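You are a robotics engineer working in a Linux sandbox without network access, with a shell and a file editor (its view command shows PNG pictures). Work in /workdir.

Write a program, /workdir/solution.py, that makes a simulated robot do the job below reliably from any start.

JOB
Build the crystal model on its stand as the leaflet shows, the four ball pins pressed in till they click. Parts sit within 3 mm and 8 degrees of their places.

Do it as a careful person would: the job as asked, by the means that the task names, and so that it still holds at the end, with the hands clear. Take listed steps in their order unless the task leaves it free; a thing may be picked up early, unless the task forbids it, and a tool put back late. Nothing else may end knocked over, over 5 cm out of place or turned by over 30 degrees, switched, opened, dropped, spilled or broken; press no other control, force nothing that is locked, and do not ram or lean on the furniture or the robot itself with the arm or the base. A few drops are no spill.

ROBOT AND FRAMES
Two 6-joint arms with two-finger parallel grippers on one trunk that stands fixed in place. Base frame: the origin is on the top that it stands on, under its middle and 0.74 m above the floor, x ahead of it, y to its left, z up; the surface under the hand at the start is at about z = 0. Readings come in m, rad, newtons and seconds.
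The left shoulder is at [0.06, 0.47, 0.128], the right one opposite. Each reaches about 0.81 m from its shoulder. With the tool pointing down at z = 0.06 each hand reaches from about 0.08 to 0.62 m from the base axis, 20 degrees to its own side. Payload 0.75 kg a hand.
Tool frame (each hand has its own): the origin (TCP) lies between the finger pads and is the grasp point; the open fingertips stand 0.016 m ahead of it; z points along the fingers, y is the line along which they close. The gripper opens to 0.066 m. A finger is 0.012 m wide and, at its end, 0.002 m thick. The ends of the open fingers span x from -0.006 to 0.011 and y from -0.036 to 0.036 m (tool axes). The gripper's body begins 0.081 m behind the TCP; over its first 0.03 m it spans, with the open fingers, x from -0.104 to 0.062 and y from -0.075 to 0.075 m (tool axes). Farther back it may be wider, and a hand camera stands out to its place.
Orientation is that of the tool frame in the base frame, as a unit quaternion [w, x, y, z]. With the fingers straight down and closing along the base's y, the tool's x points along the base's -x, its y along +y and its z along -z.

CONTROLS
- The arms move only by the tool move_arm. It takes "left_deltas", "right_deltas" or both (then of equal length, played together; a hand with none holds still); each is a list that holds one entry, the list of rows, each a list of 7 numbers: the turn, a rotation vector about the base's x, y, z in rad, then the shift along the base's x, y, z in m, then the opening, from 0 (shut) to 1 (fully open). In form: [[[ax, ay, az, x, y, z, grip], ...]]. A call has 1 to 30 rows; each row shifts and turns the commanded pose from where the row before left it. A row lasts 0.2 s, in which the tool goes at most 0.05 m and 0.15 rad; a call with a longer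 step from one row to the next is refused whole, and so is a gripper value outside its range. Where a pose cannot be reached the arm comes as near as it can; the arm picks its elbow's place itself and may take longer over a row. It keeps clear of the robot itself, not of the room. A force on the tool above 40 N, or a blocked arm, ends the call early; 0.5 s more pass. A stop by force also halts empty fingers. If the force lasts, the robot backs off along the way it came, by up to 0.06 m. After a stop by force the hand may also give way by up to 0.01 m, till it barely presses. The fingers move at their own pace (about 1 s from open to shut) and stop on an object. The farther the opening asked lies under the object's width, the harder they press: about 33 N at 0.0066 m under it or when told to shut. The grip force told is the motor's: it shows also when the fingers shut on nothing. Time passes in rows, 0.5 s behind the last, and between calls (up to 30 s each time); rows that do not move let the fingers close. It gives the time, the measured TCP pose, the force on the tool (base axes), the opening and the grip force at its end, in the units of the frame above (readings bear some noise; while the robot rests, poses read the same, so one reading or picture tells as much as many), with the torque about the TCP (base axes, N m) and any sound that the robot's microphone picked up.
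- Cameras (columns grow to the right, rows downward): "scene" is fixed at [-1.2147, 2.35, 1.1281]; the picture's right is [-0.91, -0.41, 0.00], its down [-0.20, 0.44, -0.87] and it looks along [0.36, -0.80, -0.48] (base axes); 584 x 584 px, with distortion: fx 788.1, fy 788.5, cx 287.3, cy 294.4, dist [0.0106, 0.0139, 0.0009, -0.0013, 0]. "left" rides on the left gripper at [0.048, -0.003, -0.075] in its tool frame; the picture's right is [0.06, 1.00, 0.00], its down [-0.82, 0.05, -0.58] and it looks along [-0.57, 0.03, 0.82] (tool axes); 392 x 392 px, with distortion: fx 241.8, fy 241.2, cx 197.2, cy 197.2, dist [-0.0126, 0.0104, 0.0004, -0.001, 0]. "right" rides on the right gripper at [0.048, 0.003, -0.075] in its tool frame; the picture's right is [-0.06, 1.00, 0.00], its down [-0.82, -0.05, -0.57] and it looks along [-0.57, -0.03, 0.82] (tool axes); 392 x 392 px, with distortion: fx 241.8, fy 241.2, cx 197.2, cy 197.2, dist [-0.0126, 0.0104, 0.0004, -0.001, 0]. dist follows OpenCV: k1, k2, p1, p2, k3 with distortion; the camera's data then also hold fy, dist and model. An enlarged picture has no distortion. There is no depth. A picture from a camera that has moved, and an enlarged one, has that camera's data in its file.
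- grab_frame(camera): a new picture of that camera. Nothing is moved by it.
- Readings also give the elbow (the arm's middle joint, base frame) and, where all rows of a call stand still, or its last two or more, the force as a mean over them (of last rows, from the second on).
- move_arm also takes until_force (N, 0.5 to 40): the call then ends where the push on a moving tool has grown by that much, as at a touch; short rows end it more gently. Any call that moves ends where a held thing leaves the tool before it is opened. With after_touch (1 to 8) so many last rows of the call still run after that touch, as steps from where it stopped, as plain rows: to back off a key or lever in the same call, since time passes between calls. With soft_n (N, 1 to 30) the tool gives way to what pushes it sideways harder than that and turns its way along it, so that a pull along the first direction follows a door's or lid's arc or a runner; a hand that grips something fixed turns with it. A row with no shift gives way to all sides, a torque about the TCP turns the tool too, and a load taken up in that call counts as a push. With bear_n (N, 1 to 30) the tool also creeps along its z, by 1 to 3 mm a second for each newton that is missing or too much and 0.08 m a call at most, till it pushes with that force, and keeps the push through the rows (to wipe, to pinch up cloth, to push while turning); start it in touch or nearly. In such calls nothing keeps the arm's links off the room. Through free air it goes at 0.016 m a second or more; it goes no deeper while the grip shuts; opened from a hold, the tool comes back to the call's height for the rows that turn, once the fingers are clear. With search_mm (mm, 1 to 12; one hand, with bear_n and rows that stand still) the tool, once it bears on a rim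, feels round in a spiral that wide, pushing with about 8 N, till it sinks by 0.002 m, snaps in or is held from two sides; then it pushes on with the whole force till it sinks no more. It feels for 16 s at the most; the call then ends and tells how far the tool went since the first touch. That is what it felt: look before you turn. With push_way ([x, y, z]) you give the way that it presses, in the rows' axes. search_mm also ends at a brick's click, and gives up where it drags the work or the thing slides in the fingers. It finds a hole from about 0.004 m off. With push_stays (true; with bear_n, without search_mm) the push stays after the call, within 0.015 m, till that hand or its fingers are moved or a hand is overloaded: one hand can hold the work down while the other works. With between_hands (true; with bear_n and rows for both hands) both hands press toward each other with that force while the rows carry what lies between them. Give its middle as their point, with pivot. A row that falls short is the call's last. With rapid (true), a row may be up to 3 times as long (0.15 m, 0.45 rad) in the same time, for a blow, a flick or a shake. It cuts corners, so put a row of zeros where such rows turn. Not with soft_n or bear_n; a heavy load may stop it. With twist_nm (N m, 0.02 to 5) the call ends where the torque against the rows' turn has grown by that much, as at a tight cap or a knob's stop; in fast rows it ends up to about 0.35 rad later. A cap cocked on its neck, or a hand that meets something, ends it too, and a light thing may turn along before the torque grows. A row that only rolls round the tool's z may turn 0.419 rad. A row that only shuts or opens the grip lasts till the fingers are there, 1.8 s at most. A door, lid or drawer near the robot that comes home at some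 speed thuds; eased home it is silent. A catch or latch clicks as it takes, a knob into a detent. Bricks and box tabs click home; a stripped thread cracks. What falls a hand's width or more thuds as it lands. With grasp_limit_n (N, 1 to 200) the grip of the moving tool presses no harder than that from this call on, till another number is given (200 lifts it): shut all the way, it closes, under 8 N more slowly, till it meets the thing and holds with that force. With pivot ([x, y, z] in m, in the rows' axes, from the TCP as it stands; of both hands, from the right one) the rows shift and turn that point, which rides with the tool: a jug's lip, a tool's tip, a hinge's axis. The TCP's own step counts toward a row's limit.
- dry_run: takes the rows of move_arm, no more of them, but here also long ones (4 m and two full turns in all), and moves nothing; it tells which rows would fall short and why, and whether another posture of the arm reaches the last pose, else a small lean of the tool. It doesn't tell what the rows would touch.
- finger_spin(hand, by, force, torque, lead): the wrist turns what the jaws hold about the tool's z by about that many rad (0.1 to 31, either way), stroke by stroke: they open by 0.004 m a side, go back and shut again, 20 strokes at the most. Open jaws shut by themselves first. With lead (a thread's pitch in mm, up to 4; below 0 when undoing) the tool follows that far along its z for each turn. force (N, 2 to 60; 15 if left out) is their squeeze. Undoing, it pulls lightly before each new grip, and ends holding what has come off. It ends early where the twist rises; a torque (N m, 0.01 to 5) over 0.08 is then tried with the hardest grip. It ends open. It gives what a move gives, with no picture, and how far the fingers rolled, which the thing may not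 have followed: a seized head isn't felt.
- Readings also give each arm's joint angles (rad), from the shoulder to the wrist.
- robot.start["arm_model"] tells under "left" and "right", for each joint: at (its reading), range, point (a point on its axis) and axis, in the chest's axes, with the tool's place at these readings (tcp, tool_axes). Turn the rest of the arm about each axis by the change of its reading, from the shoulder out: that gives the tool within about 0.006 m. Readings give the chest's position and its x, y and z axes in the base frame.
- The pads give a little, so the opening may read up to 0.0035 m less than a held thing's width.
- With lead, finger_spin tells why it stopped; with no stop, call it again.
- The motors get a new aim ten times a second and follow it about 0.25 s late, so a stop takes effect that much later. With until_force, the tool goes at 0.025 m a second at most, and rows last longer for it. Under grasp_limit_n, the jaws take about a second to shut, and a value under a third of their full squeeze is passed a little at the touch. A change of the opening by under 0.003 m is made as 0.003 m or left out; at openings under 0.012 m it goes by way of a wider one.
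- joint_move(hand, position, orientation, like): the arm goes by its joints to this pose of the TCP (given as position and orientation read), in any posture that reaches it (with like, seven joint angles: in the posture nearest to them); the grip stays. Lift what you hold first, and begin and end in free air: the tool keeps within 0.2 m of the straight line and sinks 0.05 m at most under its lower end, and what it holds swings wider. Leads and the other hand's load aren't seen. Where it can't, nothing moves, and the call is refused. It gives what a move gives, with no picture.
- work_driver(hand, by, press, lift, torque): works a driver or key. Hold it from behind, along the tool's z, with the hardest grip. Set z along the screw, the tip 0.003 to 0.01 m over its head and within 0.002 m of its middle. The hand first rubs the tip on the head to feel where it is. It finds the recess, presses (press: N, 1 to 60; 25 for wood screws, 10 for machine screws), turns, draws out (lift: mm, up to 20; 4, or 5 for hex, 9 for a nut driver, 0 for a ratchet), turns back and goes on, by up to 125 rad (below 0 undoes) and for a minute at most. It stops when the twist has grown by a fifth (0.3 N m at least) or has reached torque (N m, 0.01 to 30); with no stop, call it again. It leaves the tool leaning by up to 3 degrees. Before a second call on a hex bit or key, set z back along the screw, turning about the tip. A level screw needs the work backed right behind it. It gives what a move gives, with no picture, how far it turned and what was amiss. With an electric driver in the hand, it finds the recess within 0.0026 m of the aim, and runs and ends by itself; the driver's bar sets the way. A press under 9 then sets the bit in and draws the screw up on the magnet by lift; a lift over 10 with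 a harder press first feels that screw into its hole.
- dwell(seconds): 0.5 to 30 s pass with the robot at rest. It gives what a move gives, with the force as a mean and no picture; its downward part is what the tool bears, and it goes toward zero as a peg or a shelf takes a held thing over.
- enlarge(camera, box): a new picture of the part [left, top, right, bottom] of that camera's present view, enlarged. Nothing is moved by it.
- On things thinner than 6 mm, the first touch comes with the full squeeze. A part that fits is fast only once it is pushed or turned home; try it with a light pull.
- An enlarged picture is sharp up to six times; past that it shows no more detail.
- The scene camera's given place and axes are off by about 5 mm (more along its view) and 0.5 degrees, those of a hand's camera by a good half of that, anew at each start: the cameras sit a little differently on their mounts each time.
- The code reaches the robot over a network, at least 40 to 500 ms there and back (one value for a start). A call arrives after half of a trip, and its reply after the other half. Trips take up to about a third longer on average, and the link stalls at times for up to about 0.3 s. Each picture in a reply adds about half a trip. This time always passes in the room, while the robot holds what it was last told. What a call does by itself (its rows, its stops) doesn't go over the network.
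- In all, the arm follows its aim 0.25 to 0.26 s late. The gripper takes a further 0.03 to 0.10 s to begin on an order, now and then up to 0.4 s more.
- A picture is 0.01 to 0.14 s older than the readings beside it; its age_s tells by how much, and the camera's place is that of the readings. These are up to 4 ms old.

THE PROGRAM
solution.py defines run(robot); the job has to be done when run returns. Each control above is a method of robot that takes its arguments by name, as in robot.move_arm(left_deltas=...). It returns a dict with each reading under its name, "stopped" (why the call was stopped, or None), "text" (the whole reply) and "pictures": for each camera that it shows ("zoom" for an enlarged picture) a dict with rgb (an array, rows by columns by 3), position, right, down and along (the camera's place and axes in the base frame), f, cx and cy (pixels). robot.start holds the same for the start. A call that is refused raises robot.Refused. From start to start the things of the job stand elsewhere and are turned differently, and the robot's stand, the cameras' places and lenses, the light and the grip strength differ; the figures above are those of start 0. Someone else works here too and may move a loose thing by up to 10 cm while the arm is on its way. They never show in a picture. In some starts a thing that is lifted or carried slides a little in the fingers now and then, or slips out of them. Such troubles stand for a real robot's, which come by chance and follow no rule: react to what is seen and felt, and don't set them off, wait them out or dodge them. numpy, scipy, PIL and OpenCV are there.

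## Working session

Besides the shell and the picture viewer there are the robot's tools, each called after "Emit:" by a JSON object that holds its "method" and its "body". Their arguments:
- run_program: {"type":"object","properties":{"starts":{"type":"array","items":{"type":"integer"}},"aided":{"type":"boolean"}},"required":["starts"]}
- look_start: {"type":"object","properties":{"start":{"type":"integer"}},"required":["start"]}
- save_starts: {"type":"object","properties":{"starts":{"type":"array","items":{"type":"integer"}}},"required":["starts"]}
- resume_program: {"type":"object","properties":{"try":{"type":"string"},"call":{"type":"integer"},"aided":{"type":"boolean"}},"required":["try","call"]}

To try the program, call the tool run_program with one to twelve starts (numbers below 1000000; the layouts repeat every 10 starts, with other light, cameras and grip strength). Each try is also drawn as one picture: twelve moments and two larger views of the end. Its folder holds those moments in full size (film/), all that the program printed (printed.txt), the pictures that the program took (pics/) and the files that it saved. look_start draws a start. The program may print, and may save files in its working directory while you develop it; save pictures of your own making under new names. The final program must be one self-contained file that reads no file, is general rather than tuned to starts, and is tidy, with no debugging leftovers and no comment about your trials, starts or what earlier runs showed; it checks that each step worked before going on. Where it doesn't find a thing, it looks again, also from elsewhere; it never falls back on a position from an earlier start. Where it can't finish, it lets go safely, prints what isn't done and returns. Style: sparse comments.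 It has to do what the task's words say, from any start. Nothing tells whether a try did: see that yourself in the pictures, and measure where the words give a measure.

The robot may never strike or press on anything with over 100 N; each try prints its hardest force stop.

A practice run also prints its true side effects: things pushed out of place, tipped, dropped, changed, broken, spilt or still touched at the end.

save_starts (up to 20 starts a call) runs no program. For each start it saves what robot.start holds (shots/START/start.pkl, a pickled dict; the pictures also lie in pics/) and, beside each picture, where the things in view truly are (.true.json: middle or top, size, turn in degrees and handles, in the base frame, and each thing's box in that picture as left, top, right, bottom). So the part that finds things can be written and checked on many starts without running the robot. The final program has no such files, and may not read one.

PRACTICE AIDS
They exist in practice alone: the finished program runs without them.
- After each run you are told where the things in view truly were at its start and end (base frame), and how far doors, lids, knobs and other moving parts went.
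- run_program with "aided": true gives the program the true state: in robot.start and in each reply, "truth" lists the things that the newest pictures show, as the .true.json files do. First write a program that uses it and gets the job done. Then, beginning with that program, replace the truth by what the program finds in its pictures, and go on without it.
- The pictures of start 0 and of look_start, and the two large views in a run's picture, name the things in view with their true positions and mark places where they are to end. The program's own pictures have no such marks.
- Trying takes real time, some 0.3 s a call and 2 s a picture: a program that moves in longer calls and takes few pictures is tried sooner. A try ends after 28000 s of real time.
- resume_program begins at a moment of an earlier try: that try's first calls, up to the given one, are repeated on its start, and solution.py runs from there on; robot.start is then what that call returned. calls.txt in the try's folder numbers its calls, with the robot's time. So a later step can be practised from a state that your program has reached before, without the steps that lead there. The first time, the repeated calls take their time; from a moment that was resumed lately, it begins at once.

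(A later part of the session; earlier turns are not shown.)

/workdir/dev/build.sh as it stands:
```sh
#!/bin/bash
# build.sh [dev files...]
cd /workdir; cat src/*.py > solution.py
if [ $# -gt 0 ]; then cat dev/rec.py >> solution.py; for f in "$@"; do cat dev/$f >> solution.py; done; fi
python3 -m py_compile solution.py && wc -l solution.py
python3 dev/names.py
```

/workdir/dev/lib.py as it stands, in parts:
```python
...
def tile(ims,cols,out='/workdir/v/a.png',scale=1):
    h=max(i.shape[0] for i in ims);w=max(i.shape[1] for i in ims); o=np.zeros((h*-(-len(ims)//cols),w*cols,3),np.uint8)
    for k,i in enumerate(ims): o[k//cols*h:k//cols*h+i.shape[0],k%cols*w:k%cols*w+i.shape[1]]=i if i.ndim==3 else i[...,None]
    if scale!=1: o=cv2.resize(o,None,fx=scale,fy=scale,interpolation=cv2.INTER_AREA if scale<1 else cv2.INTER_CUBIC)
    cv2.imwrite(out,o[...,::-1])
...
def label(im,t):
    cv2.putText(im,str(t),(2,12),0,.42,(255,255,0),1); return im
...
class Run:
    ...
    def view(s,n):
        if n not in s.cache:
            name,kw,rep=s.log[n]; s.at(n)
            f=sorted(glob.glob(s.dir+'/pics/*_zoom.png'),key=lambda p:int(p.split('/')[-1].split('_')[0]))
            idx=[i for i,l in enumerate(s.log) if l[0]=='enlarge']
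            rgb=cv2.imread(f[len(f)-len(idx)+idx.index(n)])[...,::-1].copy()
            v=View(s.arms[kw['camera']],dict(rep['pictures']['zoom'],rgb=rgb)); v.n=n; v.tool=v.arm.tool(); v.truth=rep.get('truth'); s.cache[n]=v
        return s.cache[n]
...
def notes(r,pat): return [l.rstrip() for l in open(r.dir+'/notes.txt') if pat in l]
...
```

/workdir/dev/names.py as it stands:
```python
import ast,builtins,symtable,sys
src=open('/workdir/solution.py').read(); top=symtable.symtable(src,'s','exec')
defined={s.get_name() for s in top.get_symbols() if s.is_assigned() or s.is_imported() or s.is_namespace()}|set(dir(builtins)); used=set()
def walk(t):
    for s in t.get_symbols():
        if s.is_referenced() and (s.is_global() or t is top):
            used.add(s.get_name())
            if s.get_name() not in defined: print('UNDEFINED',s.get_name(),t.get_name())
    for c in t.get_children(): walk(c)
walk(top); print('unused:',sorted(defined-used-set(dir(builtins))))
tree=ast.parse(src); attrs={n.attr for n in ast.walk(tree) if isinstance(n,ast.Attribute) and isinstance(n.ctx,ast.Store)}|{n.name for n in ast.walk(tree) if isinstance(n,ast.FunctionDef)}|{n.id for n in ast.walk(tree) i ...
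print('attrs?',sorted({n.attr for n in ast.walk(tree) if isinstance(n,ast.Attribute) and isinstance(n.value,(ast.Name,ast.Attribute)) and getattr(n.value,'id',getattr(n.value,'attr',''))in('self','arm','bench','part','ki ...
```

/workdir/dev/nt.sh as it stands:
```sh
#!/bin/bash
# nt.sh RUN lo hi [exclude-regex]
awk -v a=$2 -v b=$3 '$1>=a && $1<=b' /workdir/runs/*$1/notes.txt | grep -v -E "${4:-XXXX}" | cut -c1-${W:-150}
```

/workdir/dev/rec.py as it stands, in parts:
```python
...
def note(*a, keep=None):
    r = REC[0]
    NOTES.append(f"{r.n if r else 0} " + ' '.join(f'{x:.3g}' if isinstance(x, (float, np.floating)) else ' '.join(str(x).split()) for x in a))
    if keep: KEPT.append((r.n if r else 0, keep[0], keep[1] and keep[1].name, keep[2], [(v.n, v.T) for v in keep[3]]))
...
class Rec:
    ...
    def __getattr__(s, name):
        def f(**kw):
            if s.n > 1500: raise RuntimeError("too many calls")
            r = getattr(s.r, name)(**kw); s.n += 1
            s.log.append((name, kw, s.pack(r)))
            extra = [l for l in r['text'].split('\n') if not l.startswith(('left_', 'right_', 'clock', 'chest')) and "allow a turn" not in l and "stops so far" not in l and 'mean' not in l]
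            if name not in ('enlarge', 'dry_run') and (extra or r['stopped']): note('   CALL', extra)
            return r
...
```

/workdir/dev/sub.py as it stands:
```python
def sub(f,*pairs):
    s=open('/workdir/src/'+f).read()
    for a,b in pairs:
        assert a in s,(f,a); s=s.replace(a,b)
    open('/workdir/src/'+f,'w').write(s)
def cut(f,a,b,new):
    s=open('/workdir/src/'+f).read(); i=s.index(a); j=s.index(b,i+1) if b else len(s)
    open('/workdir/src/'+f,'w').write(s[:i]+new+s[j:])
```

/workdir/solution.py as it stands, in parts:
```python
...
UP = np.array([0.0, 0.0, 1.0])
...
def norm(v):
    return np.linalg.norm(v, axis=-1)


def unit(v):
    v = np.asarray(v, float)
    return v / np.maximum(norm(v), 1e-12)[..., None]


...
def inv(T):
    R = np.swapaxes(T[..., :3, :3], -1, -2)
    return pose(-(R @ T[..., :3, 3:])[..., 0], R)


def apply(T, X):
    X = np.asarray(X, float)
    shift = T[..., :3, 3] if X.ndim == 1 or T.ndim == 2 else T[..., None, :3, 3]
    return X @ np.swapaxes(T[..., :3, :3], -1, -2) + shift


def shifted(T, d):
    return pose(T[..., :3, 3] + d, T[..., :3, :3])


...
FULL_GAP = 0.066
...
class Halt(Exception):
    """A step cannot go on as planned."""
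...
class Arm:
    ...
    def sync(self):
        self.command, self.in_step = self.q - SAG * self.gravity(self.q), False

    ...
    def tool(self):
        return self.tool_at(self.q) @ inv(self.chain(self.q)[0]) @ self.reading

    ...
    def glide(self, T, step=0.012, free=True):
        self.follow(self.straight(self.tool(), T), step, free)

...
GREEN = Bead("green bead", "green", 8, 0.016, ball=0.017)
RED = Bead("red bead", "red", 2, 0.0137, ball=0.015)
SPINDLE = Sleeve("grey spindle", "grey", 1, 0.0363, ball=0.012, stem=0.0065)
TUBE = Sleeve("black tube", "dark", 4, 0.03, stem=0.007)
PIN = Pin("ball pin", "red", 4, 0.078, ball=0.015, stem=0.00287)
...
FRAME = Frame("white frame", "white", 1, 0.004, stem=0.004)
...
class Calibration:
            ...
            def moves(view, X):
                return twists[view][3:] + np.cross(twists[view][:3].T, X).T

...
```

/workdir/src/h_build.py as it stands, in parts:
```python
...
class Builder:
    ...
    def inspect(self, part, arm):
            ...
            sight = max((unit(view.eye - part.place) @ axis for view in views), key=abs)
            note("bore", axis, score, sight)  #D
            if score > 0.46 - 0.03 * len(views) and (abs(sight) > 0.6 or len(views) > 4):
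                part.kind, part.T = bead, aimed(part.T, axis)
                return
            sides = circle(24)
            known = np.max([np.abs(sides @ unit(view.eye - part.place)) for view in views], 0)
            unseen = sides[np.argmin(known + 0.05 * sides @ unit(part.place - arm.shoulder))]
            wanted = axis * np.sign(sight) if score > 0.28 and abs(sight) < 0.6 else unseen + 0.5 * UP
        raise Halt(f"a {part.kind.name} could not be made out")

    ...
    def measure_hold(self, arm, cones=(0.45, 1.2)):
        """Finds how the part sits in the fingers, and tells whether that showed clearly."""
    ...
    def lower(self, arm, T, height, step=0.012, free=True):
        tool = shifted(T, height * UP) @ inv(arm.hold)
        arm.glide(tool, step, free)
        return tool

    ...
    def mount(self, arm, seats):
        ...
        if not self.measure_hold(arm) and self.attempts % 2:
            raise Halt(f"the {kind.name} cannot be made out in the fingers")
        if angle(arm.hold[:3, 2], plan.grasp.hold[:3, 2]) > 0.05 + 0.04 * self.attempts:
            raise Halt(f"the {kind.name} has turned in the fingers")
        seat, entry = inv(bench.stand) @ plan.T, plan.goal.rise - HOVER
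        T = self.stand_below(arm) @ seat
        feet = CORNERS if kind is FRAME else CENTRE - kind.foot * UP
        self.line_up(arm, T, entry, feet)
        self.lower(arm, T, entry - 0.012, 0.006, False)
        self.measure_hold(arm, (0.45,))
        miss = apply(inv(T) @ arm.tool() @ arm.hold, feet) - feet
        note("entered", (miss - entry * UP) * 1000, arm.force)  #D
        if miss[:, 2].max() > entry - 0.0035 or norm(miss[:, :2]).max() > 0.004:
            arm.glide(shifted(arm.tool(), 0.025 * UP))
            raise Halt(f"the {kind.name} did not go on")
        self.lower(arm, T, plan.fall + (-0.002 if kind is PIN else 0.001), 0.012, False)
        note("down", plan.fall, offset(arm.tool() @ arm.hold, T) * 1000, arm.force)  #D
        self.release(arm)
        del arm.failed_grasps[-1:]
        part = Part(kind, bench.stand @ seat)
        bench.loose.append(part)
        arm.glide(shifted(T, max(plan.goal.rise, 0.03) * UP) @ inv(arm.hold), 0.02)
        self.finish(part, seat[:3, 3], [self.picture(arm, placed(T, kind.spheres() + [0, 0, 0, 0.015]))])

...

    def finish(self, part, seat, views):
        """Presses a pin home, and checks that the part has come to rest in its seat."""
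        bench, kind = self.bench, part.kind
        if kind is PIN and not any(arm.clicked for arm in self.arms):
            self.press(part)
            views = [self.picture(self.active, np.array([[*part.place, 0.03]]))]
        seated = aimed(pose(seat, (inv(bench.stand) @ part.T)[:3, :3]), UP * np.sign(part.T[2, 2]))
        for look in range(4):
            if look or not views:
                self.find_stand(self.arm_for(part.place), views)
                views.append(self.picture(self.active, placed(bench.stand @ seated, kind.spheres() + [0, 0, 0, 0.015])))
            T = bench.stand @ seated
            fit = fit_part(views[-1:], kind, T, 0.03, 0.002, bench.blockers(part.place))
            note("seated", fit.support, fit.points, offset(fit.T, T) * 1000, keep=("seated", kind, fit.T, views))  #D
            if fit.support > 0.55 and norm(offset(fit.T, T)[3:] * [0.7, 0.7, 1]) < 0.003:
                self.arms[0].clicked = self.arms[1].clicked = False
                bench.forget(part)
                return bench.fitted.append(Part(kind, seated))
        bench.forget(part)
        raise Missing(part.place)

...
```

```bash
cd /workdir && W=130 dev/nt.sh 018_start88 132 150 "held fit|====|last look|hold True"; echo; W=130 dev/nt.sh 018_start88 372 402 "held|====|last look"; echo;  W=130 dev/nt.sh 018_start81 740 760 "held|====|last look|hold True"; cat > dev/t.py <<'E'
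from lib import *
ims=[]
for s,ns in ((83,(706,708,718)),(86,(650,652,662)),(88,(134,136,138,140,142,144))):
    r=Run(f'018_start{s}')
    for n in ns:
        while r.log[n][0]!='enlarge': n+=1
        ims.append(label(r.view(n).rgb.copy(),f'{s} {n}'))
tile(ims,6,scale=0.66)
E
cd dev; python3 t.py
```

```text
134 seated 0.778 54 [ 0.09 -1.32 -0. 0.19 -0.13 0. ]
138 inspect green bead [441.73 153.04 17.49] [-0. -0. 1.] 0.875
138 bore [ 0.74 -0.34 0.58] 0.245 0.436
140 inspect green bead [441.71 152.95 17.35] [-0. -0. 1.] 0.839
140 bore [ 0.74 -0.34 0.58] 0.244 0.436
142 inspect green bead [441.73 152.97 17.51] [-0. -0. 1.] 0.723
142 bore [ 0.74 -0.34 0.58] 0.247 0.436
144 inspect green bead [441.75 152.95 17.63] [-0. -0. 1.] 0.641
144 bore [ 0.74 -0.33 0.58] 0.249 0.436
146 inspect green bead [441.72 152.86 17.6 ] [-0. -0. 1.] 0.672
146 bore [ 0.74 -0.32 0.59] 0.25 0.444
146 HALT a green bead could not be made out
150 inspect green bead [346.47 287.16 24.7 ] [ 0. -0. 1.] 0.531
150 bore [-0. 0.01 1. ] 0.656 0.957
150 plan left 0.339 0.0174 lean 5.98 [ 0.11 0. -0.99] [3. 0. 7.] 0.052 [0.34 0.11 0.04] 0.033

373 hold True [17.62 -6.03 -2.03 0.1 -0.66 0.74]
373 entered [[ 0.51 -0.4 -9.08]] [ 9.4 13.7 11.5]
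374 down 0 [ 7.47 -9.96 3.98 0.21 -0.24 5.43] [ 9.3 14.1 7.4]
379 pin top 0.969 [ 0.11 -0.26 4.96]
384 push 4 [10.5 13.5 14.9] [-0.01 -0.03 -0.39]
385 push 8 [-3.2 -5.7 8.5] [ 0.2 -3.06 -1.22]
386 push 12 [ -8.4 -11.8 8.6] [-0.02 -3.36 -1.49]
387 push 16 [ -7.7 -13.1 10.9] [ 0.88 -2.75 -2.24]
388 push 20 [ -7.9 -14.9 13.7] [ 1.82 -1.72 -2.58]
389 CALL ['heard: snap']
389 push 24 [ -6.2 -12.9 17.3] [-0.26 -1.09 -6.65]
392 seated 0.978 45 [-0. 0. 0. 0.02 -0.28 -0.72]
396 inspect ball pin [ 228.68 -233.44 24.9 ] [0.01 0.99 0.13] 0.0174
396 HALT a part has gone from its place
402 stock {'ball pin': 1}

743 entered [[ -0.25 -0.11 -14.43]] [ 6. -21.4 3.7]
744 down 0 [-2.81 4.26 -2.55 -0.15 0.28 3.65] [-1.2 3.2 2.4]
747 seated 0.969 64 [ 0. 0. 0. 0.05 0.09 -0.22]
751 inspect green bead [407.04 211.08 25.45] [-0. -0. 1.] 0.00781
751 HALT a part has gone from its place
757 stock {}
```

View /workdir/v/a.png

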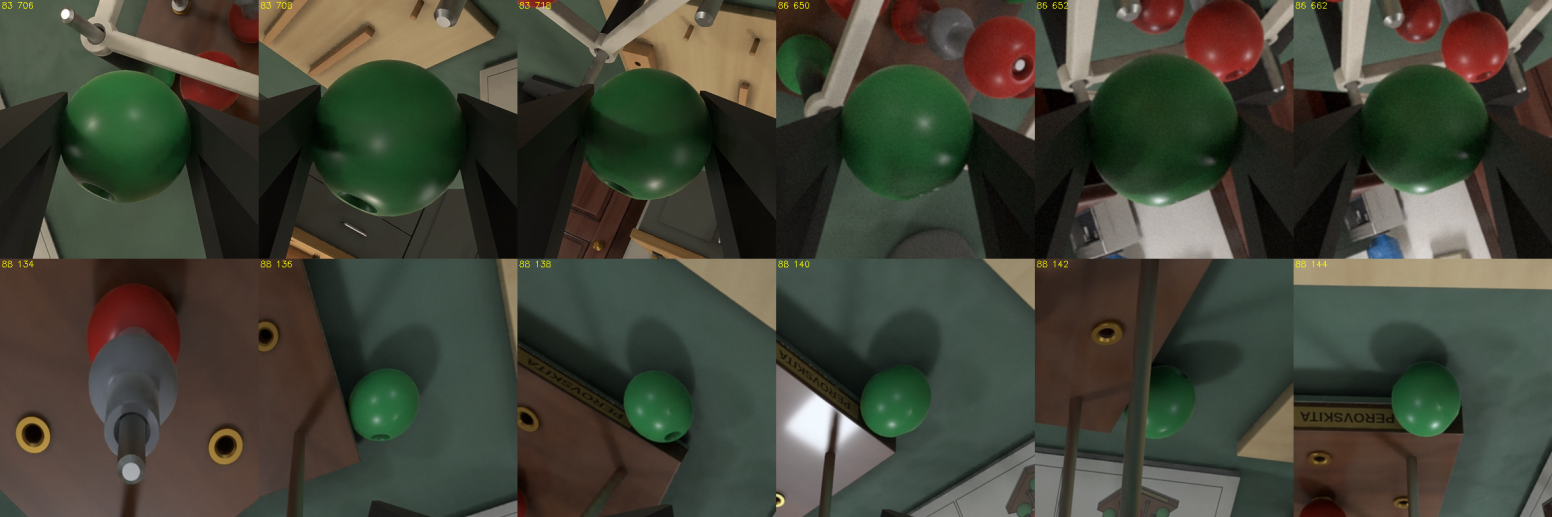

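```bash
cd /workdir && W=150 dev/nt.sh 018_start88 402 640 "held|last look|hold|push|hover|down 0|seated|gripped|pin top|CALL|stand 0" | head -50; python3 - <<'E'
import glob,numpy as np
for f in sorted(glob.glob('/workdir/runs/01[78]*/notes.txt')):
    seq=[]
    for l in list(open(f))+['0 ====']:
        w=l.split()
        if len(w)>1 and w[1]=='bore': seq.append((np.array(l.split('[')[1].split(']')[0].split(),float),float(w[-2]),float(w[-1])))
        elif len(w)>1 and w[1]=='====':
            if len(seq)>1: print(f[-12:-10],' '.join(f"{s:.2f}/{abs(g):.1f}{'*' if abs(a@seq[-1][0])>.97 else ''}" for a,s,g in seq),end=' | ')
            seq=[]
E
```

```text
402 stock {'ball pin': 1}
402 ==== ball pin 2
406 inspect ball pin [ 201.94 -379.55 15.17] [-0.35 0.93 0.13] 0.992
406 shaft [-0.35 0.93 0.13] 0.297
428 plan right 7.36 6.57 lean 45.3 [-0.57 0.2 -0.79] [3. 0. 9.] 0.039 [0.33 0.06 0.09] 0
436 ==== ball pin 2
450 entered [[-1.76 -0.44 -0.54]] [-0.4 0.9 7.8]
451 HALT the ball pin did not go on
451 ==== ball pin 2
464 entered [[-0.04 -0.79 -7.53]] [0.8 3.2 7.2]
480 ==== ball pin 1
509 stock {'ball pin': 1}
537 red ball [ 0.12 -0.36 0.01] 0.172
537 stock {}
543 stock {}
543 ==== ball pin 1
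547 inspect ball pin [ 121.56 -362.94 15.12] [-0.96 -0.23 0.13] 0.966
547 shaft [1. 0.03 0.06] 0.224
547 bore [0.15 0.95 0.27] 0.238 0.553
549 inspect ball pin [ 121.64 -362.42 16.26] [-0.96 -0.23 0.13] 0.767
549 shaft [-0.96 -0.23 0.14] 0.282
551 plan right 9.86 7.08 lean 37.2 [0.63 0.72 0.27] [3. 0. 9.] 0.048 [0.18 0. 0.01] 0
564 put down [0.18 0. 0.01] [-0.58 -1.83 -9.54 0.84 -0.56 0.54] [2.4 1.8 4.3]
566 ==== ball pin 1
570 inspect ball pin [175.79 -0.9 15.15] [0.52 0.84 0.16] 0.965
570 shaft [0.57 0.81 0.14] 0.221
570 bore [ 0.78 -0.52 0.33] 0.196 0.531
572 inspect ball pin [175.62 -1.12 15.59] [0.52 0.84 0.16] 0.952
572 shaft [0.57 0.81 0.14] 0.248
572 plan left 3.24 1.66 lean 44.5 [-0.61 -0. -0.79] [ 3. -0. 7.] 0.048 [0.43 0.06 0.09] 0
580 ==== ball pin 1
596 entered [[-0.22 -0.03 -6.5 ]] [-0.2 -0.8 6.4]
613 ==== black tube 4
618 inspect black tube [ 379.36 -159.73 39.7 ] [-0. 0. 1.] 0.908
618 plan right 0.693 0.169 lean 18.9 [-0.32 0. -0.95] [ 7.83 -0. 21.2 ] 0.032 [0.33 0.01 0.09] 0
626 ==== black tube 4
637 entered [[ 0.49 0.24 -10.12]] [ 9.3 16.5 4.7]
71 0.28/0.5* 0.51/1.0* | 71 0.20/0.9 0.19/0.5 0.19/0.5 0.42/0.7* | 71 0.22/0.6* 0.20/0.5 0.22/0.6* | 72 0.16/0.6 0.41/0.7* | 72 0.16/0.5 0.14/0.7 0.43/0.7* | 72 0.34/0.6* 0.41/0.9* | 73 0.30/0.5* 0.44/0.8* | 75 0.21/0.5 0.20/0.4 0.20/0.6* | 76 0.19/0.8 0.45/0.7* | 81 0.18/0.6 0.18/0.6 0.17/0.6 0.17/0.5 0.28/0.8* | 81 0.38/0.6* 0.45/0.8* | 82 0.17/0.6 0.42/0.7* | 82 0.23/0.5* 0.39/0.7* | 82 0.36/0.6* 0.46/0.9* | 83 0.34/0.5* 0.47/0.8* | 85 0.23/0.5* 0.23/0.5* | 85 0.21/0.6* 0.22/0.6* | 88 0.24/0.4* 0.24/0.4* 0.25/0.4* 0.25/0.4* 0.25/0.4* | 88 0.19/0.6 0.16/0.4* 0.19/0.6 0.20/0.6 0.32/0.7* | 88 0.48/0.6* 0.54/0.7* | 89 0.24/0.6* 0.21/0.5* | 89 0.22/0.5 0.24/0.6* | 89 0.21/0.6 0.53/0.8* | 
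```

```bash
cd /workdir/dev && cat > e.py <<'E'
from sub import *
sub('h_build.py',
('''            wanted = axis * np.sign(sight) if score > 0.28 and abs(sight) < 0.6 else unseen + 0.5 * UP
''','''            hint = score > 0.22 and abs(sight) < 0.6 and (wanted is None or abs(unit(wanted) @ axis) < 0.95)
            wanted = axis * np.sign(sight) if hint else unseen + 0.5 * UP
'''),
('''        self.lower(arm, T, entry - 0.012, 0.006, False)
        self.measure_hold(arm, (0.45,))
        miss = apply(inv(T) @ arm.tool() @ arm.hold, feet) - feet
        note("entered", (miss - entry * UP) * 1000, arm.force)  #D
        if miss[:, 2].max() > entry - 0.0035 or norm(miss[:, :2]).max() > 0.004:
            arm.glide(shifted(arm.tool(), 0.025 * UP))
            raise Halt(f"the {kind.name} did not go on")
''','''        self.enter(arm, T, entry, feet)
'''),
('''    def finish(self, part''','''    def enter(self, arm, T, entry, feet):
        """Starts the part on its rod or in its socket. The joints stick, so this may take a second push."""
        for push in (0.012, 0.019):
            self.lower(arm, T, entry - push, 0.006, False)
            self.measure_hold(arm, (0.45,))
            miss = apply(inv(T) @ arm.tool() @ arm.hold, feet) - feet
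            depth, aside = entry - miss[:, 2].max(), norm(miss[:, :2]).max()
            note("entered", (miss - entry * UP) * 1000, arm.force)  #D
            if aside > 0.004 or depth < 0.0015:
                break
            if depth > 0.0035:
                return
        arm.glide(shifted(arm.tool(), 0.025 * UP))
        raise Halt(f"the {arm.held.name} did not go on")

    def finish(self, part'''))
E
python3 e.py && cat > x_drop.py <<'E'
_send = Arm.send
DROP = {}
def _dropping(s, moves):
    if not DROP:
        DROP['rng'] = g = np.random.default_rng(int(abs(s.robot.start['pictures']['left']['f']) * 1e4) + int(abs(s.robot.start['left_position'][1]) * 1e5))
        DROP.update({SPINDLE: int(g.random() < 0.7), TUBE: 1, FRAME: int(g.random() < 0.7), PIN: 1, GREEN: 1, RED: 0})
    g, k = DROP['rng'], s.held
    if k and DROP[k] and len(moves) >= 9 and np.sum(moves[:, 5]) > 0.02 and g.random() < 0.6 / k.count:
        DROP[k] -= 1
        n = int(g.integers(3, len(moves)))
        _send(s, moves[:n])
        s.grip = (s.width + 0.006) / FULL_GAP; _send(s, np.zeros((2, 6)))
        s.grip = 0; _send(s, np.zeros((2, 6)))
        s.sync()
        note('INJECTED', k.name, s.tool()[:3, 3])
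        raise Halt('dropped on purpose')
    _send(s, moves)
Arm.send = _dropping
E
sed -i 's/s.n > 1500/s.n > 1700/' rec.py; cd .. && cp solution.py dev/good_018.py && dev/build.sh x_drop.py
```

```text
2164 solution.py
unused: ['run']
attrs? ['sum']
```

Emit:
{"method": "run_program", "body": {"starts": [90,91,92,93,94,95,96,97,98,99], "aided": true}}

```text
start 90: the program ran to its end; ended at 1542 s after 857 calls; force stops 0; side effects: none; picture: runs/019_start90/film.png
truly, at the start (base frame, m): crystal model stand middle [0.304, 0.068, 0.075], turned 99.0 degrees; green bead middle [0.191, 0.229, 0.016], turned 47.0 degrees; green bead middle [0.231, 0.428, 0.025], turned -65.0 degrees; green bead middle [0.382, 0.257, 0.025], turned -173.0 degrees; red bead middle [0.273, 0.278, 0.023], turned -146.0 degrees; green bead middle [0.289, 0.382, 0.025], turned -72.0 degrees; green bead middle [0.278, 0.171, 0.017], turned 127.0 degrees; green bead middle [0.424, 0.419, 0.025], turned -177.0 degrees; green bead middle [0.438, 0.36, 0.025], turned 71.0 degrees; red bead middle [0.435, 0.253, 0.023], turned -136.0 degrees; grey spindle bead middle [0.499, 0.363, 0.036], turned 85.0 degrees; black spacer tube middle [0.255, -0.16, 0.039], turned -90.0 degrees; black spacer tube middle [0.315, -0.16, 0.039], turned -90.0 degrees; black spacer tube middle [0.375, -0.16, 0.039], turned -90.0 degrees; black spacer tube middle [0.435, -0.16, 0.039], turned -90.0 degrees; white square frame middle [0.4, -0.295, 0.021], turned -90.0 degrees
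truly, at the end (base frame, m): crystal model stand middle [0.305, 0.068, 0.075], turned 98.0 degrees; green bead middle [0.347, 0.125, 0.14], turned -85.0 degrees; green bead middle [0.248, 0.11, 0.04], turned -70.0 degrees; green bead middle [0.262, 0.011, 0.14], turned -10.0 degrees; green bead middle [0.262, 0.011, 0.04], turned -89.0 degrees; red bead middle [0.304, 0.067, 0.04], turned -18.0 degrees; green bead middle [0.362, 0.025, 0.04], turned 65.0 degrees; green bead middle [0.347, 0.125, 0.04], turned -89.0 degrees; green bead middle [0.362, 0.026, 0.14], turned 117.0 degrees; green bead middle [0.247, 0.11, 0.14], turned 88.0 degrees; red bead middle [0.304, 0.067, 0.14], turned -142.0 degrees; grey spindle bead middle [0.304, 0.068, 0.09], turned -100.0 degrees; black spacer tube middle [0.361, 0.025, 0.086], turned -4.0 degrees; black spacer tube middle [0.262, 0.011, 0.086], turned -158.0 degrees; black spacer tube middle [0.248, 0.11, 0.086], turned 38.0 degrees; black spacer tube middle [0.347, 0.125, 0.086], turned -141.0 degrees
fitted 20 cpu 110 wall 2319 halts 5

start 91: the program ran to its end; ended at 1803 s after 869 calls; force stops 0; side effects: none; picture: runs/019_start91/film.png
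truly, at the start (base frame, m): crystal model stand middle [0.294, -0.039, 0.075], turned -172.0 degrees; green bead middle [0.252, 0.255, 0.025], turned 5.0 degrees; green bead middle [0.321, 0.427, 0.016], turned 127.0 degrees; green bead middle [0.349, 0.168, 0.025], turned 155.0 degrees; red bead middle [0.097, 0.125, 0.014], turned -130.0 degrees; green bead middle [0.409, 0.21, 0.025], turned 115.0 degrees; green bead middle [0.488, 0.041, 0.017], turned -15.0 degrees; green bead middle [0.24, 0.068, 0.017], turned -9.0 degrees; green bead middle [0.409, 0.117, 0.025], turned 26.0 degrees; red bead middle [0.341, 0.337, 0.023], turned -49.0 degrees; grey spindle bead middle [0.394, 0.36, 0.045], turned 31.0 degrees; black spacer tube middle [0.248, -0.257, 0.039], turned -90.0 degrees; black spacer tube middle [0.308, -0.258, 0.039], turned -90.0 degrees; black spacer tube middle [0.368, -0.258, 0.039], turned -90.0 degrees; black spacer tube middle [0.428, -0.259, 0.039], turned -90.0 degrees; white square frame middle [0.392, -0.394, 0.021], turned -90.0 degrees
truly, at the end (base frame, m): crystal model stand middle [0.294, -0.038, 0.075], turned -172.0 degrees; green bead middle [0.237, 0.004, 0.14], turned 28.0 degrees; green bead middle [0.336, 0.019, 0.14], turned 77.0 degrees; green bead middle [0.251, -0.095, 0.04], turned 58.0 degrees; red bead middle [0.294, -0.038, 0.04], turned -25.0 degrees; green bead middle [0.351, -0.08, 0.04], turned 21.0 degrees; green bead middle [0.351, -0.08, 0.14], turned 118.0 degrees; green bead middle [0.336, 0.018, 0.04], turned 133.0 degrees; green bead middle [0.238, 0.004, 0.04], turned 171.0 degrees; red bead middle [0.294, -0.038, 0.14], turned -157.0 degrees; grey spindle bead middle [0.294, -0.038, 0.09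], turned -96.0 degrees; black spacer tube middle [0.351, -0.08, 0.086], turned -37.0 degrees; black spacer tube middle [0.237, 0.004, 0.086], turned -158.0 degrees; white square frame middle [0.294, -0.038, 0.12], turned 8.0 degrees; red ball pin middle [0.287, 0.011, 0.058], turned 162.0 degrees; red ball pin middle [0.344, -0.031, 0.058], turned -129.0 degrees
fitted 20 cpu 125 wall 2484 halts 4

start 92: the program ran to its end; ended at 1753 s after 863 calls; force stops 0; side effects: none; picture: runs/019_start92/film.png
truly, at the start (base frame, m): crystal model stand middle [0.288, 0.029, 0.075], turned 11.0 degrees; green bead middle [0.266, 0.452, 0.025], turned 13.0 degrees; green bead middle [0.131, 0.301, 0.016], turned -158.0 degrees; green bead middle [0.272, 0.165, 0.016], turned 124.0 degrees; red bead middle [0.18, 0.241, 0.014], turned -47.0 degrees; green bead middle [0.359, 0.493, 0.016], turned 6.0 degrees; green bead middle [0.51, 0.331, 0.017], turned 92.0 degrees; green bead middle [0.423, 0.375, 0.025], turned -2.0 degrees; green bead middle [0.455, 0.218, 0.025], turned -18.0 degrees; red bead middle [0.455, 0.509, 0.015], turned -161.0 degrees; grey spindle bead middle [0.376, 0.302, 0.045], turned 86.0 degrees; black spacer tube middle [0.256, -0.152, 0.039], turned -94.0 degrees; black spacer tube middle [0.316, -0.156, 0.039], turned -94.0 degrees; black spacer tube middle [0.376, -0.16, 0.039], turned -94.0 degrees; black spacer tube middle [0.436, -0.163, 0.039], turned -94.0 degrees; white square frame middle [0.392, -0.296, 0.021], turned -94.0 degrees
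truly, at the end (base frame, m): crystal model stand middle [0.288, 0.029, 0.075], turned 11.0 degrees; green bead middle [0.329, 0.087, 0.14], turned -172.0 degrees; green bead middle [0.347, -0.011, 0.14], turned -43.0 degrees; green bead middle [0.248, -0.029, 0.04], turned 22.0 degrees; green bead middle [0.23, 0.069, 0.04], turned 19.0 degrees; red bead middle [0.288, 0.029, 0.14], turned 57.0 degrees; green bead middle [0.248, -0.029, 0.14], turned -168.0 degrees; green bead middle [0.23, 0.069, 0.14], turned -44.0 degrees; green bead middle [0.328, 0.088, 0.04], turned -50.0 degrees; red bead middle [0.289, 0.03, 0.04], turned -172.0 degrees; grey spindle bead middle [0.288, 0.029, 0.09], turned -36.0 degrees; black spacer tube middle [0.248, -0.029, 0.086], turned 22.0 degrees; black spacer tube middle [0.346, -0.011, 0.086], turned -127.0 degrees; black spacer tube middle [0.229, 0.069, 0.086], turned -159.0 degrees; black spacer tube middle [0.328, 0.087, 0.086], turned 82.0 degrees; white square frame middle [0.288, 0.029, 0.12], turned -79.0 degrees
fitted 20 cpu 133 wall 2464 halts 4

start 93: the program ran to its end; ended at 2796 s after 1477 calls; force stops 0; side effects: none; picture: runs/019_start93/film.png
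truly, at the start (base frame, m): crystal model stand middle [0.303, 0.012, 0.075], turned 47.0 degrees; green bead middle [0.188, 0.494, 0.017], turned 50.0 degrees; green bead middle [0.26, 0.371, 0.025], turned -90.0 degrees; green bead middle [0.074, 0.268, 0.016], turned -90.0 degrees; green bead middle [0.445, 0.269, 0.025], turned -36.0 degrees; red bead middle [0.121, 0.288, 0.014], turned 0.0 degrees; green bead middle [0.325, 0.309, 0.025], turned -90.0 degrees; green bead middle [0.374, 0.251, 0.025], turned 139.0 degrees; green bead middle [0.267, 0.579, 0.017], turned 167.0 degrees; green bead middle [0.468, 0.366, 0.025], turned -74.0 degrees; red bead middle [0.294, 0.249, 0.023], turned 150.0 degrees; grey spindle bead middle [0.404, 0.403, 0.045], turned 46.0 degrees; black spacer tube middle [0.252, -0.16, 0.039], turned -88.0 degrees; black spacer tube middle [0.312, -0.158, 0.039], turned -88.0 degrees; black spacer tube middle [0.372, -0.156, 0.039], turned -88.0 degrees; black spacer tube middle [0.432, -0.154, 0.039], turned -88.0 degrees
truly, at the end (base frame, m): crystal model stand middle [0.303, 0.012, 0.075], turned 47.0 degrees; green bead middle [0.374, 0.015, 0.14], turned 31.0 degrees; green bead middle [0.305, -0.059, 0.04], turned -163.0 degrees; green bead middle [0.232, 0.01, 0.04], turned 16.0 degrees; green bead middle [0.373, 0.014, 0.04], turned 109.0 degrees; green bead middle [0.301, 0.082, 0.04], turned -131.0 degrees; green bead middle [0.305, -0.058, 0.14], turned 59.0 degrees; green bead middle [0.232, 0.01, 0.14], turned -75.0 degrees; red bead middle [0.303, 0.012, 0.04], turned 2.0 degrees; grey spindle bead middle [0.303, 0.012, 0.09], turned -49.0 degrees; black spacer tube middle [0.305, -0.059, 0.086], turned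 79.0 degrees; black spacer tube middle [0.232, 0.01, 0.086], turned 168.0 degrees; black spacer tube middle [0.373, 0.014, 0.086], turned -102.0 degrees; white square frame middle [0.303, 0.012, 0.12], turned 47.0 degrees; red ball pin middle [0.267, 0.046, 0.058], turned 107.0 degrees; red ball pin middle [0.339, -0.022, 0.058], turned -49.0 degrees
fitted 20 cpu 241 wall 3357 halts 12

start 94: the program ran to its end; ended at 1322 s after 609 calls; force stops 0; side effects: none; picture: runs/019_start94/film.png
truly, at the start (base frame, m): crystal model stand middle [0.355, 0.058, 0.075], turned 33.0 degrees; green bead middle [0.101, 0.23, 0.016], turned 64.0 degrees; green bead middle [0.277, 0.42, 0.025], turned 5.0 degrees; green bead middle [0.26, 0.247, 0.025], turned -90.0 degrees; green bead middle [0.489, 0.355, 0.025], turned 93.0 degrees; red bead middle [0.26, 0.309, 0.023], turned -90.0 degrees; green bead middle [0.442, 0.216, 0.025], turned -96.0 degrees; green bead middle [0.325, 0.247, 0.025], turned -90.0 degrees; green bead middle [0.479, 0.296, 0.025], turned -79.0 degrees; red bead middle [0.306, 0.479, 0.014], turned -4.0 degrees; grey spindle bead middle [0.366, 0.302, 0.045], turned -27.0 degrees; black spacer tube middle [0.255, -0.16, 0.039], turned -90.0 degrees; black spacer tube middle [0.315, -0.16, 0.039], turned -90.0 degrees; black spacer tube middle [0.375, -0.16, 0.039], turned -90.0 degrees; black spacer tube middle [0.435, -0.16, 0.039], turned -90.0 degrees; white square frame middle [0.402, -0.295, 0.021], turned -90.0 degrees
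truly, at the end (base frame, m): crystal model stand middle [0.355, 0.058, 0.075], turned 33.0 degrees; green bead middle [0.101, 0.23, 0.016], turned 64.0 degrees; green bead middle [0.277, 0.42, 0.025], turned 5.0 degrees; green bead middle [0.34, -0.012, 0.04], turned 173.0 degrees; green bead middle [0.489, 0.355, 0.025], turned 93.0 degrees; red bead middle [0.355, 0.057, 0.04], turned -113.0 degrees; green bead middle [0.286, 0.073, 0.04], turned 133.0 degrees; green bead middle [0.37, 0.127, 0.04], turned -94.0 degrees; green bead middle [0.476, 0.435, 0.025], turned 80.0 degrees; green bead middle [0.425, 0.042, 0.04], turned -26.0 degrees; red bead middle [0.306, 0.479, 0.014], turned -4.0 degrees; grey spindle bead middle [0.355, 0.057, 0.09], turned 50.0 degrees; black spacer tube middle [0.255, -0.16, 0.039], turned -90.0 degrees; black spacer tube middle [0.315, -0.16, 0.039], turned -90.0 degrees; black spacer tube middle [0.375, -0.16, 0.039], turned -90.0 degrees; black spacer tube middle [0.435, -0.16, 0.039], turned -90.0 degrees
STOPPED no way was found to take a ball pin to the stand
fitted 9 cpu 147 wall 1735 halts 18

start 95: the program ran to its end; ended at 1857 s after 960 calls; force stops 1, the hardest at 40 N; side effects: none; picture: runs/019_start95/film.png
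truly, at the start (base frame, m): crystal model stand middle [0.325, 0.05, 0.075], turned 150.0 degrees; green bead middle [0.195, 0.259, 0.025], turned -66.0 degrees; green bead middle [0.088, 0.337, 0.016], turned 127.0 degrees; green bead middle [0.093, 0.241, 0.016], turned -162.0 degrees; green bead middle [0.402, 0.324, 0.025], turned -67.0 degrees; green bead middle [0.322, 0.456, 0.025], turned 8.0 degrees; green bead middle [0.34, 0.305, 0.026], turned -176.0 degrees; green bead middle [0.164, 0.201, 0.016], turned -96.0 degrees; red bead middle [0.337, 0.229, 0.023], turned -69.0 degrees; grey spindle bead middle [0.281, 0.256, 0.045], turned 61.0 degrees; black spacer tube middle [0.205, -0.16, 0.039], turned -90.0 degrees; black spacer tube middle [0.265, -0.16, 0.039], turned -90.0 degrees; black spacer tube middle [0.325, -0.16, 0.039], turned -90.0 degrees; black spacer tube middle [0.385, -0.16, 0.039], turned -90.0 degrees; white square frame middle [0.35, -0.295, 0.021], turned -90.0 degrees; red ball pin middle [0.232, -0.324, 0.019], turned 153.0 degrees
truly, at the end (base frame, m): crystal model stand middle [0.326, 0.049, 0.075], turned 150.0 degrees; green bead middle [0.257, 0.031, 0.04], turned -45.0 degrees; green bead middle [0.258, 0.031, 0.14], turned 35.0 degrees; green bead middle [0.308, 0.118, 0.14], turned 107.0 degrees; green bead middle [0.344, -0.019, 0.04], turned 112.0 degrees; red bead middle [0.325, 0.049, 0.14], turned -144.0 degrees; green bead middle [0.344, -0.019, 0.14], turned -11.0 degrees; green bead middle [0.394, 0.067, 0.14], turned -7.0 degrees; green bead middle [0.394, 0.067, 0.04], turned -80.0 degrees; green bead middle [0.308, 0.117, 0.04], turned 64.0 degrees; red bead middle [0.326, 0.05, 0.04], turned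 160.0 degrees; grey spindle bead middle [0.326, 0.049, 0.09], turned -29.0 degrees; black spacer tube middle [0.308, 0.118, 0.086], turned -108.0 degrees; black spacer tube middle [0.394, 0.067, 0.086], turned -119.0 degrees; black spacer tube middle [0.343, -0.019, 0.086], turned 15.0 degrees; black spacer tube middle [0.257, 0.031, 0.086], turned -134.0 degrees
fitted 20 cpu 160 wall 2545 halts 9

start 96: the program ran to its end; ended at 1640 s after 839 calls; force stops 1, the hardest at 40 N; side effects: none; picture: runs/019_start96/film.png
truly, at the start (base frame, m): crystal model stand middle [0.238, -0.094, 0.075], turned 36.0 degrees; green bead middle [0.116, 0.355, 0.016], turned -118.0 degrees; green bead middle [0.077, 0.243, 0.016], turned -131.0 degrees; green bead middle [0.16, 0.17, 0.017], turned 61.0 degrees; green bead middle [0.453, 0.252, 0.025], turned 150.0 degrees; red bead middle [0.239, 0.195, 0.023], turned 114.0 degrees; green bead middle [0.353, 0.123, 0.025], turned -75.0 degrees; green bead middle [0.403, 0.379, 0.016], turned 0.0 degrees; green bead middle [0.491, 0.378, 0.016], turned 86.0 degrees; red bead middle [0.413, 0.106, 0.023], turned -139.0 degrees; grey spindle bead middle [0.464, 0.305, 0.045], turned -66.0 degrees; black spacer tube middle [0.255, -0.26, 0.039], turned -90.0 degrees; black spacer tube middle [0.315, -0.26, 0.039], turned -90.0 degrees; black spacer tube middle [0.375, -0.26, 0.039], turned -90.0 degrees; black spacer tube middle [0.435, -0.26, 0.039], turned -90.0 degrees; white square frame middle [0.4, -0.395, 0.021], turned -90.0 degrees
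truly, at the end (base frame, m): crystal model stand middle [0.238, -0.094, 0.075], turned 36.0 degrees; green bead middle [0.168, -0.083, 0.14], turned -6.0 degrees; green bead middle [0.168, -0.082, 0.04], turned -76.0 degrees; green bead middle [0.226, -0.163, 0.04], turned 159.0 degrees; red bead middle [0.238, -0.093, 0.14], turned -133.0 degrees; green bead middle [0.249, -0.024, 0.04], turned -142.0 degrees; green bead middle [0.249, -0.024, 0.14], turned -67.0 degrees; green bead middle [0.307, -0.105, 0.14], turned -115.0 degrees; green bead middle [0.227, -0.163, 0.14], turned -12.0 degrees; red bead middle [0.238, -0.093, 0.04], turned 76.0 degrees; grey spindle bead middle [0.238, -0.094, 0.09], turned -55.0 degrees; black spacer tube middle [0.167, -0.083, 0.086], turned 126.0 degrees; black spacer tube middle [0.249, -0.024, 0.086], turned 128.0 degrees; white square frame middle [0.237, -0.094, 0.12], turned -144.0 degrees; red ball pin middle [0.267, -0.134, 0.058], turned -26.0 degrees; red ball pin middle [0.197, -0.123, 0.058], turned -171.0 degrees
fitted 20 cpu 104 wall 2378 halts 5

start 97: the program ran to its end; ended at 1876 s after 972 calls; force stops 1, the hardest at 50 N; side effects: none; picture: runs/019_start97/film.png
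truly, at the start (base frame, m): crystal model stand middle [0.237, 0.072, 0.075], turned 113.0 degrees; green bead middle [0.093, 0.25, 0.016], turned 131.0 degrees; green bead middle [0.23, 0.363, 0.025], turned 130.0 degrees; green bead middle [0.287, 0.418, 0.025], turned -7.0 degrees; red bead middle [0.044, 0.34, 0.014], turned -174.0 degrees; green bead middle [0.301, 0.226, 0.025], turned 178.0 degrees; green bead middle [0.457, 0.229, 0.025], turned -45.0 degrees; green bead middle [0.383, 0.5, 0.016], turned -16.0 degrees; green bead middle [0.38, 0.247, 0.025], turned -102.0 degrees; red bead middle [0.324, 0.339, 0.023], turned -22.0 degrees; grey spindle bead middle [0.471, 0.396, 0.045], turned 25.0 degrees; black spacer tube middle [0.255, -0.16, 0.039], turned -90.0 degrees; black spacer tube middle [0.315, -0.16, 0.039], turned -90.0 degrees; black spacer tube middle [0.375, -0.16, 0.039], turned -90.0 degrees; black spacer tube middle [0.435, -0.16, 0.039], turned -90.0 degrees; white square frame middle [0.4, -0.295, 0.021], turned -90.0 degrees
truly, at the end (base frame, m): crystal model stand middle [0.237, 0.072, 0.075], turned 113.0 degrees; green bead middle [0.302, 0.046, 0.14], turned -163.0 degrees; green bead middle [0.262, 0.138, 0.14], turned 154.0 degrees; green bead middle [0.171, 0.099, 0.14], turned 151.0 degrees; red bead middle [0.236, 0.072, 0.14], turned -14.0 degrees; green bead middle [0.303, 0.046, 0.04], turned -49.0 degrees; green bead middle [0.171, 0.098, 0.04], turned -129.0 degrees; green bead middle [0.211, 0.007, 0.14], turned -65.0 degrees; green bead middle [0.211, 0.007, 0.04], turned -29.0 degrees; red bead middle [0.237, 0.072, 0.04], turned -43.0 degrees; grey spindle bead middle [0.236, 0.073, 0.09], turned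 14.0 degrees; black spacer tube middle [0.21, 0.006, 0.086], turned 38.0 degrees; black spacer tube middle [0.302, 0.046, 0.086], turned -142.0 degrees; black spacer tube middle [0.171, 0.098, 0.086], turned -172.0 degrees; black spacer tube middle [0.262, 0.138, 0.086], turned 64.0 degrees; white square frame middle [0.236, 0.071, 0.12], turned -67.0 degrees
fitted 20 cpu 139 wall 2618 halts 11

start 98: the program ran to its end; ended at 2156 s after 997 calls; force stops 0; side effects: none; picture: runs/019_start98/film.png
truly, at the start (base frame, m): crystal model stand middle [0.38, 0.062, 0.075], turned 178.0 degrees; green bead middle [0.063, 0.32, 0.016], turned -76.0 degrees; green bead middle [0.221, 0.336, 0.025], turned 5.0 degrees; green bead middle [0.176, 0.226, 0.016], turned 125.0 degrees; green bead middle [0.342, 0.287, 0.025], turned 97.0 degrees; red bead middle [0.199, 0.498, 0.014], turned 4.0 degrees; green bead middle [0.48, 0.271, 0.025], turned -165.0 degrees; green bead middle [0.437, 0.152, 0.017], turned 135.0 degrees; red bead middle [0.273, 0.171, 0.014], turned -12.0 degrees; grey spindle bead middle [0.351, 0.203, 0.036], turned 67.0 degrees; black spacer tube middle [0.255, -0.16, 0.039], turned -90.0 degrees; black spacer tube middle [0.315, -0.16, 0.039], turned -90.0 degrees; black spacer tube middle [0.375, -0.16, 0.039], turned -90.0 degrees; black spacer tube middle [0.435, -0.16, 0.039], turned -90.0 degrees; white square frame middle [0.4, -0.295, 0.021], turned -90.0 degrees; red ball pin middle [0.255, -0.215, 0.057], turned -90.0 degrees
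truly, at the end (base frame, m): crystal model stand middle [0.381, 0.062, 0.075], turned 177.0 degrees; green bead middle [0.428, 0.009, 0.14], turned 161.0 degrees; green bead middle [0.434, 0.109, 0.14], turned -147.0 degrees; green bead middle [0.329, 0.014, 0.04], turned -171.0 degrees; green bead middle [0.334, 0.114, 0.14], turned -103.0 degrees; red bead middle [0.381, 0.062, 0.14], turned 92.0 degrees; green bead middle [0.434, 0.109, 0.04], turned -6.0 degrees; green bead middle [0.428, 0.01, 0.04], turned 170.0 degrees; green bead middle [0.334, 0.114, 0.04], turned -102.0 degrees; green bead middle [0.329, 0.014, 0.14], turned -98.0 degrees; red bead middle [0.381, 0.062, 0.04], turned -38.0 degrees; grey spindle bead middle [0.381, 0.061, 0.09], turned -66.0 degrees; black spacer tube middle [0.433, 0.109, 0.086], turned -120.0 degrees; black spacer tube middle [0.333, 0.114, 0.086], turned 10.0 degrees; black spacer tube middle [0.328, 0.014, 0.086], turned -1.0 degrees; black spacer tube middle [0.428, 0.009, 0.086], turned -166.0 degrees
fitted 20 cpu 136 wall 2743 halts 8

start 99: the program ran to its end; ended at 1535 s after 846 calls; force stops 0; side effects: none; picture: runs/019_start99/film.png
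truly, at the start (base frame, m): crystal model stand middle [0.323, 0.042, 0.075], turned -73.0 degrees; green bead middle [0.254, 0.518, 0.016], turned -23.0 degrees; green bead middle [0.271, 0.292, 0.025], turned -99.0 degrees; green bead middle [0.329, 0.415, 0.025], turned -63.0 degrees; red bead middle [0.123, 0.248, 0.014], turned 15.0 degrees; green bead middle [0.362, 0.353, 0.025], turned -21.0 degrees; green bead middle [0.481, 0.377, 0.025], turned 176.0 degrees; green bead middle [0.452, 0.554, 0.017], turned -69.0 degrees; green bead middle [0.424, 0.359, 0.025], turned -11.0 degrees; red bead middle [0.453, 0.253, 0.023], turned -74.0 degrees; grey spindle bead middle [0.387, 0.259, 0.045], turned -66.0 degrees; black spacer tube middle [0.249, -0.165, 0.039], turned -87.0 degrees; black spacer tube middle [0.309, -0.161, 0.039], turned -87.0 degrees; black spacer tube middle [0.369, -0.157, 0.039], turned -87.0 degrees; black spacer tube middle [0.429, -0.154, 0.039], turned -87.0 degrees; white square frame middle [0.402, -0.291, 0.021], turned -87.0 degrees
truly, at the end (base frame, m): crystal model stand middle [0.323, 0.042, 0.075], turned -73.0 degrees; green bead middle [0.385, 0.008, 0.04], turned -75.0 degrees; green bead middle [0.29, -0.02, 0.14], turned 84.0 degrees; green bead middle [0.261, 0.075, 0.04], turned -21.0 degrees; green bead middle [0.357, 0.104, 0.14], turned 179.0 degrees; green bead middle [0.357, 0.104, 0.04], turned 164.0 degrees; green bead middle [0.261, 0.075, 0.14], turned 163.0 degrees; green bead middle [0.385, 0.008, 0.14], turned 96.0 degrees; green bead middle [0.291, -0.021, 0.04], turned 119.0 degrees; red bead middle [0.323, 0.042, 0.04], turned -108.0 degrees; grey spindle bead middle [0.323, 0.042, 0.09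], turned -127.0 degrees; black spacer tube middle [0.261, 0.075, 0.086], turned -157.0 degrees; black spacer tube middle [0.29, -0.021, 0.086], turned 5.0 degrees; black spacer tube middle [0.357, 0.104, 0.086], turned 2.0 degrees; white square frame middle [0.323, 0.041, 0.12], turned 17.0 degrees; red ball pin middle [0.338, -0.006, 0.058], turned -42.0 degrees
fitted 20 cpu 111 wall 2234 halts 4
```

```bash
cd /workdir && for s in 90 91 92 93 94 95 96 97 98 99; do echo "-- $s"; grep "HALT\|INJECTED" runs/019_start$s/notes.txt | grep -v "on purpose" | sed 's/HALT //; s/INJECTED/DROP/; s/the //g' | cut -c1-70 | uniq -f1 -c | awk '{$1=($1>1?"x"$1:"");print}' | tr '\n' ';'; echo; done; W=150 dev/nt.sh 019_start94 500 530 "held|last look|hold|push|hover|down 0|seated|gripped|pin top|CALL|stand 0" | head -12
```

```text
-- 90
 122 DROP grey spindle [0.49 0.37 0.1 ]; 372 DROP ball pin [ 0.13 -0.23 0.06]; 449 ball pin did not go on; 634 DROP white frame [ 0.39 -0.34 0.07]; 759 DROP green bead [0.44 0.21 0.2 ];
-- 91
 126 DROP grey spindle [0.39 0.36 0.11]; 219 a green bead could not be made out; 297 DROP ball pin [ 0.16 -0.28 0.06]; 729 DROP white frame [ 0.38 -0.44 0.06];
-- 92
 383 DROP ball pin [0.12 0.14 0.2 ]; 576 DROP black tube [ 0.37 -0.16 0.1 ]; 769 green bead is no longer where it was; 828 a part has gone from its place;
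-- 93
 118 DROP grey spindle [0.4 0.42 0.1 ]; 335 DROP ball pin [ 0.15 -0.03 0.06]; 636 DROP black tube [ 0.26 -0.13 0.23];x6 764 a part has gone from its place; 1302 DROP white frame [ 0.41 -0.33 0.06]; 1374 DROP green bead [0.42 0.2 0.2 ]; 1429 green bead cannot be made out in fingers;
-- 94
 449 DROP ball pin [0.38 0.08 0.21];x5 460 no way was found to take a ball pin to stand; 500 a ball pin could not be made out;x2 508 no way was found to take a ball pin to stand; 532 a ball pin could not be made out;x6 540 no way was found to take a ball pin to stand; 596 a ball pin could not be made out; 604 no way was found to take a ball pin to stand;
-- 95
 122 DROP grey spindle [0.28 0.25 0.12]; 266 there is no clear way; 281 DROP ball pin [0.24 0.04 0.2 ]; 441 left arm's move ended early: stopped in row 2 (left hand): force o; 521 stand was not where it had been; 596 ball pin cannot be made out in fingers; 613 a part has gone from its place; 769 DROP black tube [0.3 0.11 0.22]; 819 DROP white frame [ 0.34 -0.35 0.07];
-- 96
 125 DROP grey spindle [0.47 0.31 0.12]; 356 DROP ball pin [ 0.3 -0.18 0.24]; 405 right arm's move ended early: stopped in row 2 (right hand): force; 672 DROP white frame [ 0.41 -0.24 0.2 ]; 727 green bead cannot be made out in fingers;
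-- 97
 120 DROP grey spindle [0.48 0.4 0.09]; 174 DROP green bead [0.3 0.22 0.07]; 418 a part has gone from its place; 466 left arm's move ended early: stopped in row 2 (left hand): force o; 486 DROP ball pin [ 0.27 -0. 0.25]; 693 stand was not where it had been; 712 black tube did not go on; 734 DROP black tube [ 0.16 -0.12 0.07]; 737 left arm fell short; 756 a part has gone from its place; 835 DROP white frame [ 0.4 -0.25 0.07];
-- 98
 122 DROP grey spindle [0.36 0.2 0.11]; 194 DROP green bead [0.44 0.16 0.05]; 234 green bead is no longer where it was; 448 a part has gone from its place; 601 DROP ball pin [0.18 0. 0.06]; 781 DROP black tube [ 0.26 -0.16 0.08]; 802 black tube did not go on; 859 DROP white frame [ 0.4 -0.24 0.06];
-- 99
 120 DROP grey spindle [0.37 0.26 0.11]; 390 DROP ball pin [ 0.16 -0.29 0.06]; 675 DROP white frame [ 0.39 -0.34 0.07]; 806 DROP green bead [0.49 0.28 0.2 ];
500 inspect ball pin [400.78 52.26 38.89] [-0.02 0.99 0.15] 0.733
500 shaft [ 0.13 0.99 -0.01] 0.177
500 bore [ 0.98 -0.19 0.05] 0.204 -0.735
500 HALT a ball pin could not be made out
500 ==== ball pin 1
504 inspect red bead [318.08 472.48 14.85] [0.02 0.12 0.99] 0.992
504 shaft [0.95 0.19 0.25] 0.129
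504 bore [0.02 0.1 0.99] 0.6 0.953
504 ==== ball pin 1
508 inspect ball pin [400.05 52.23 38.71] [-0.02 0.99 0.15] 1
508 shaft [-0.02 0.99 0.14] 0.405
508 HALT no way was found to take a ball pin to the stand
```

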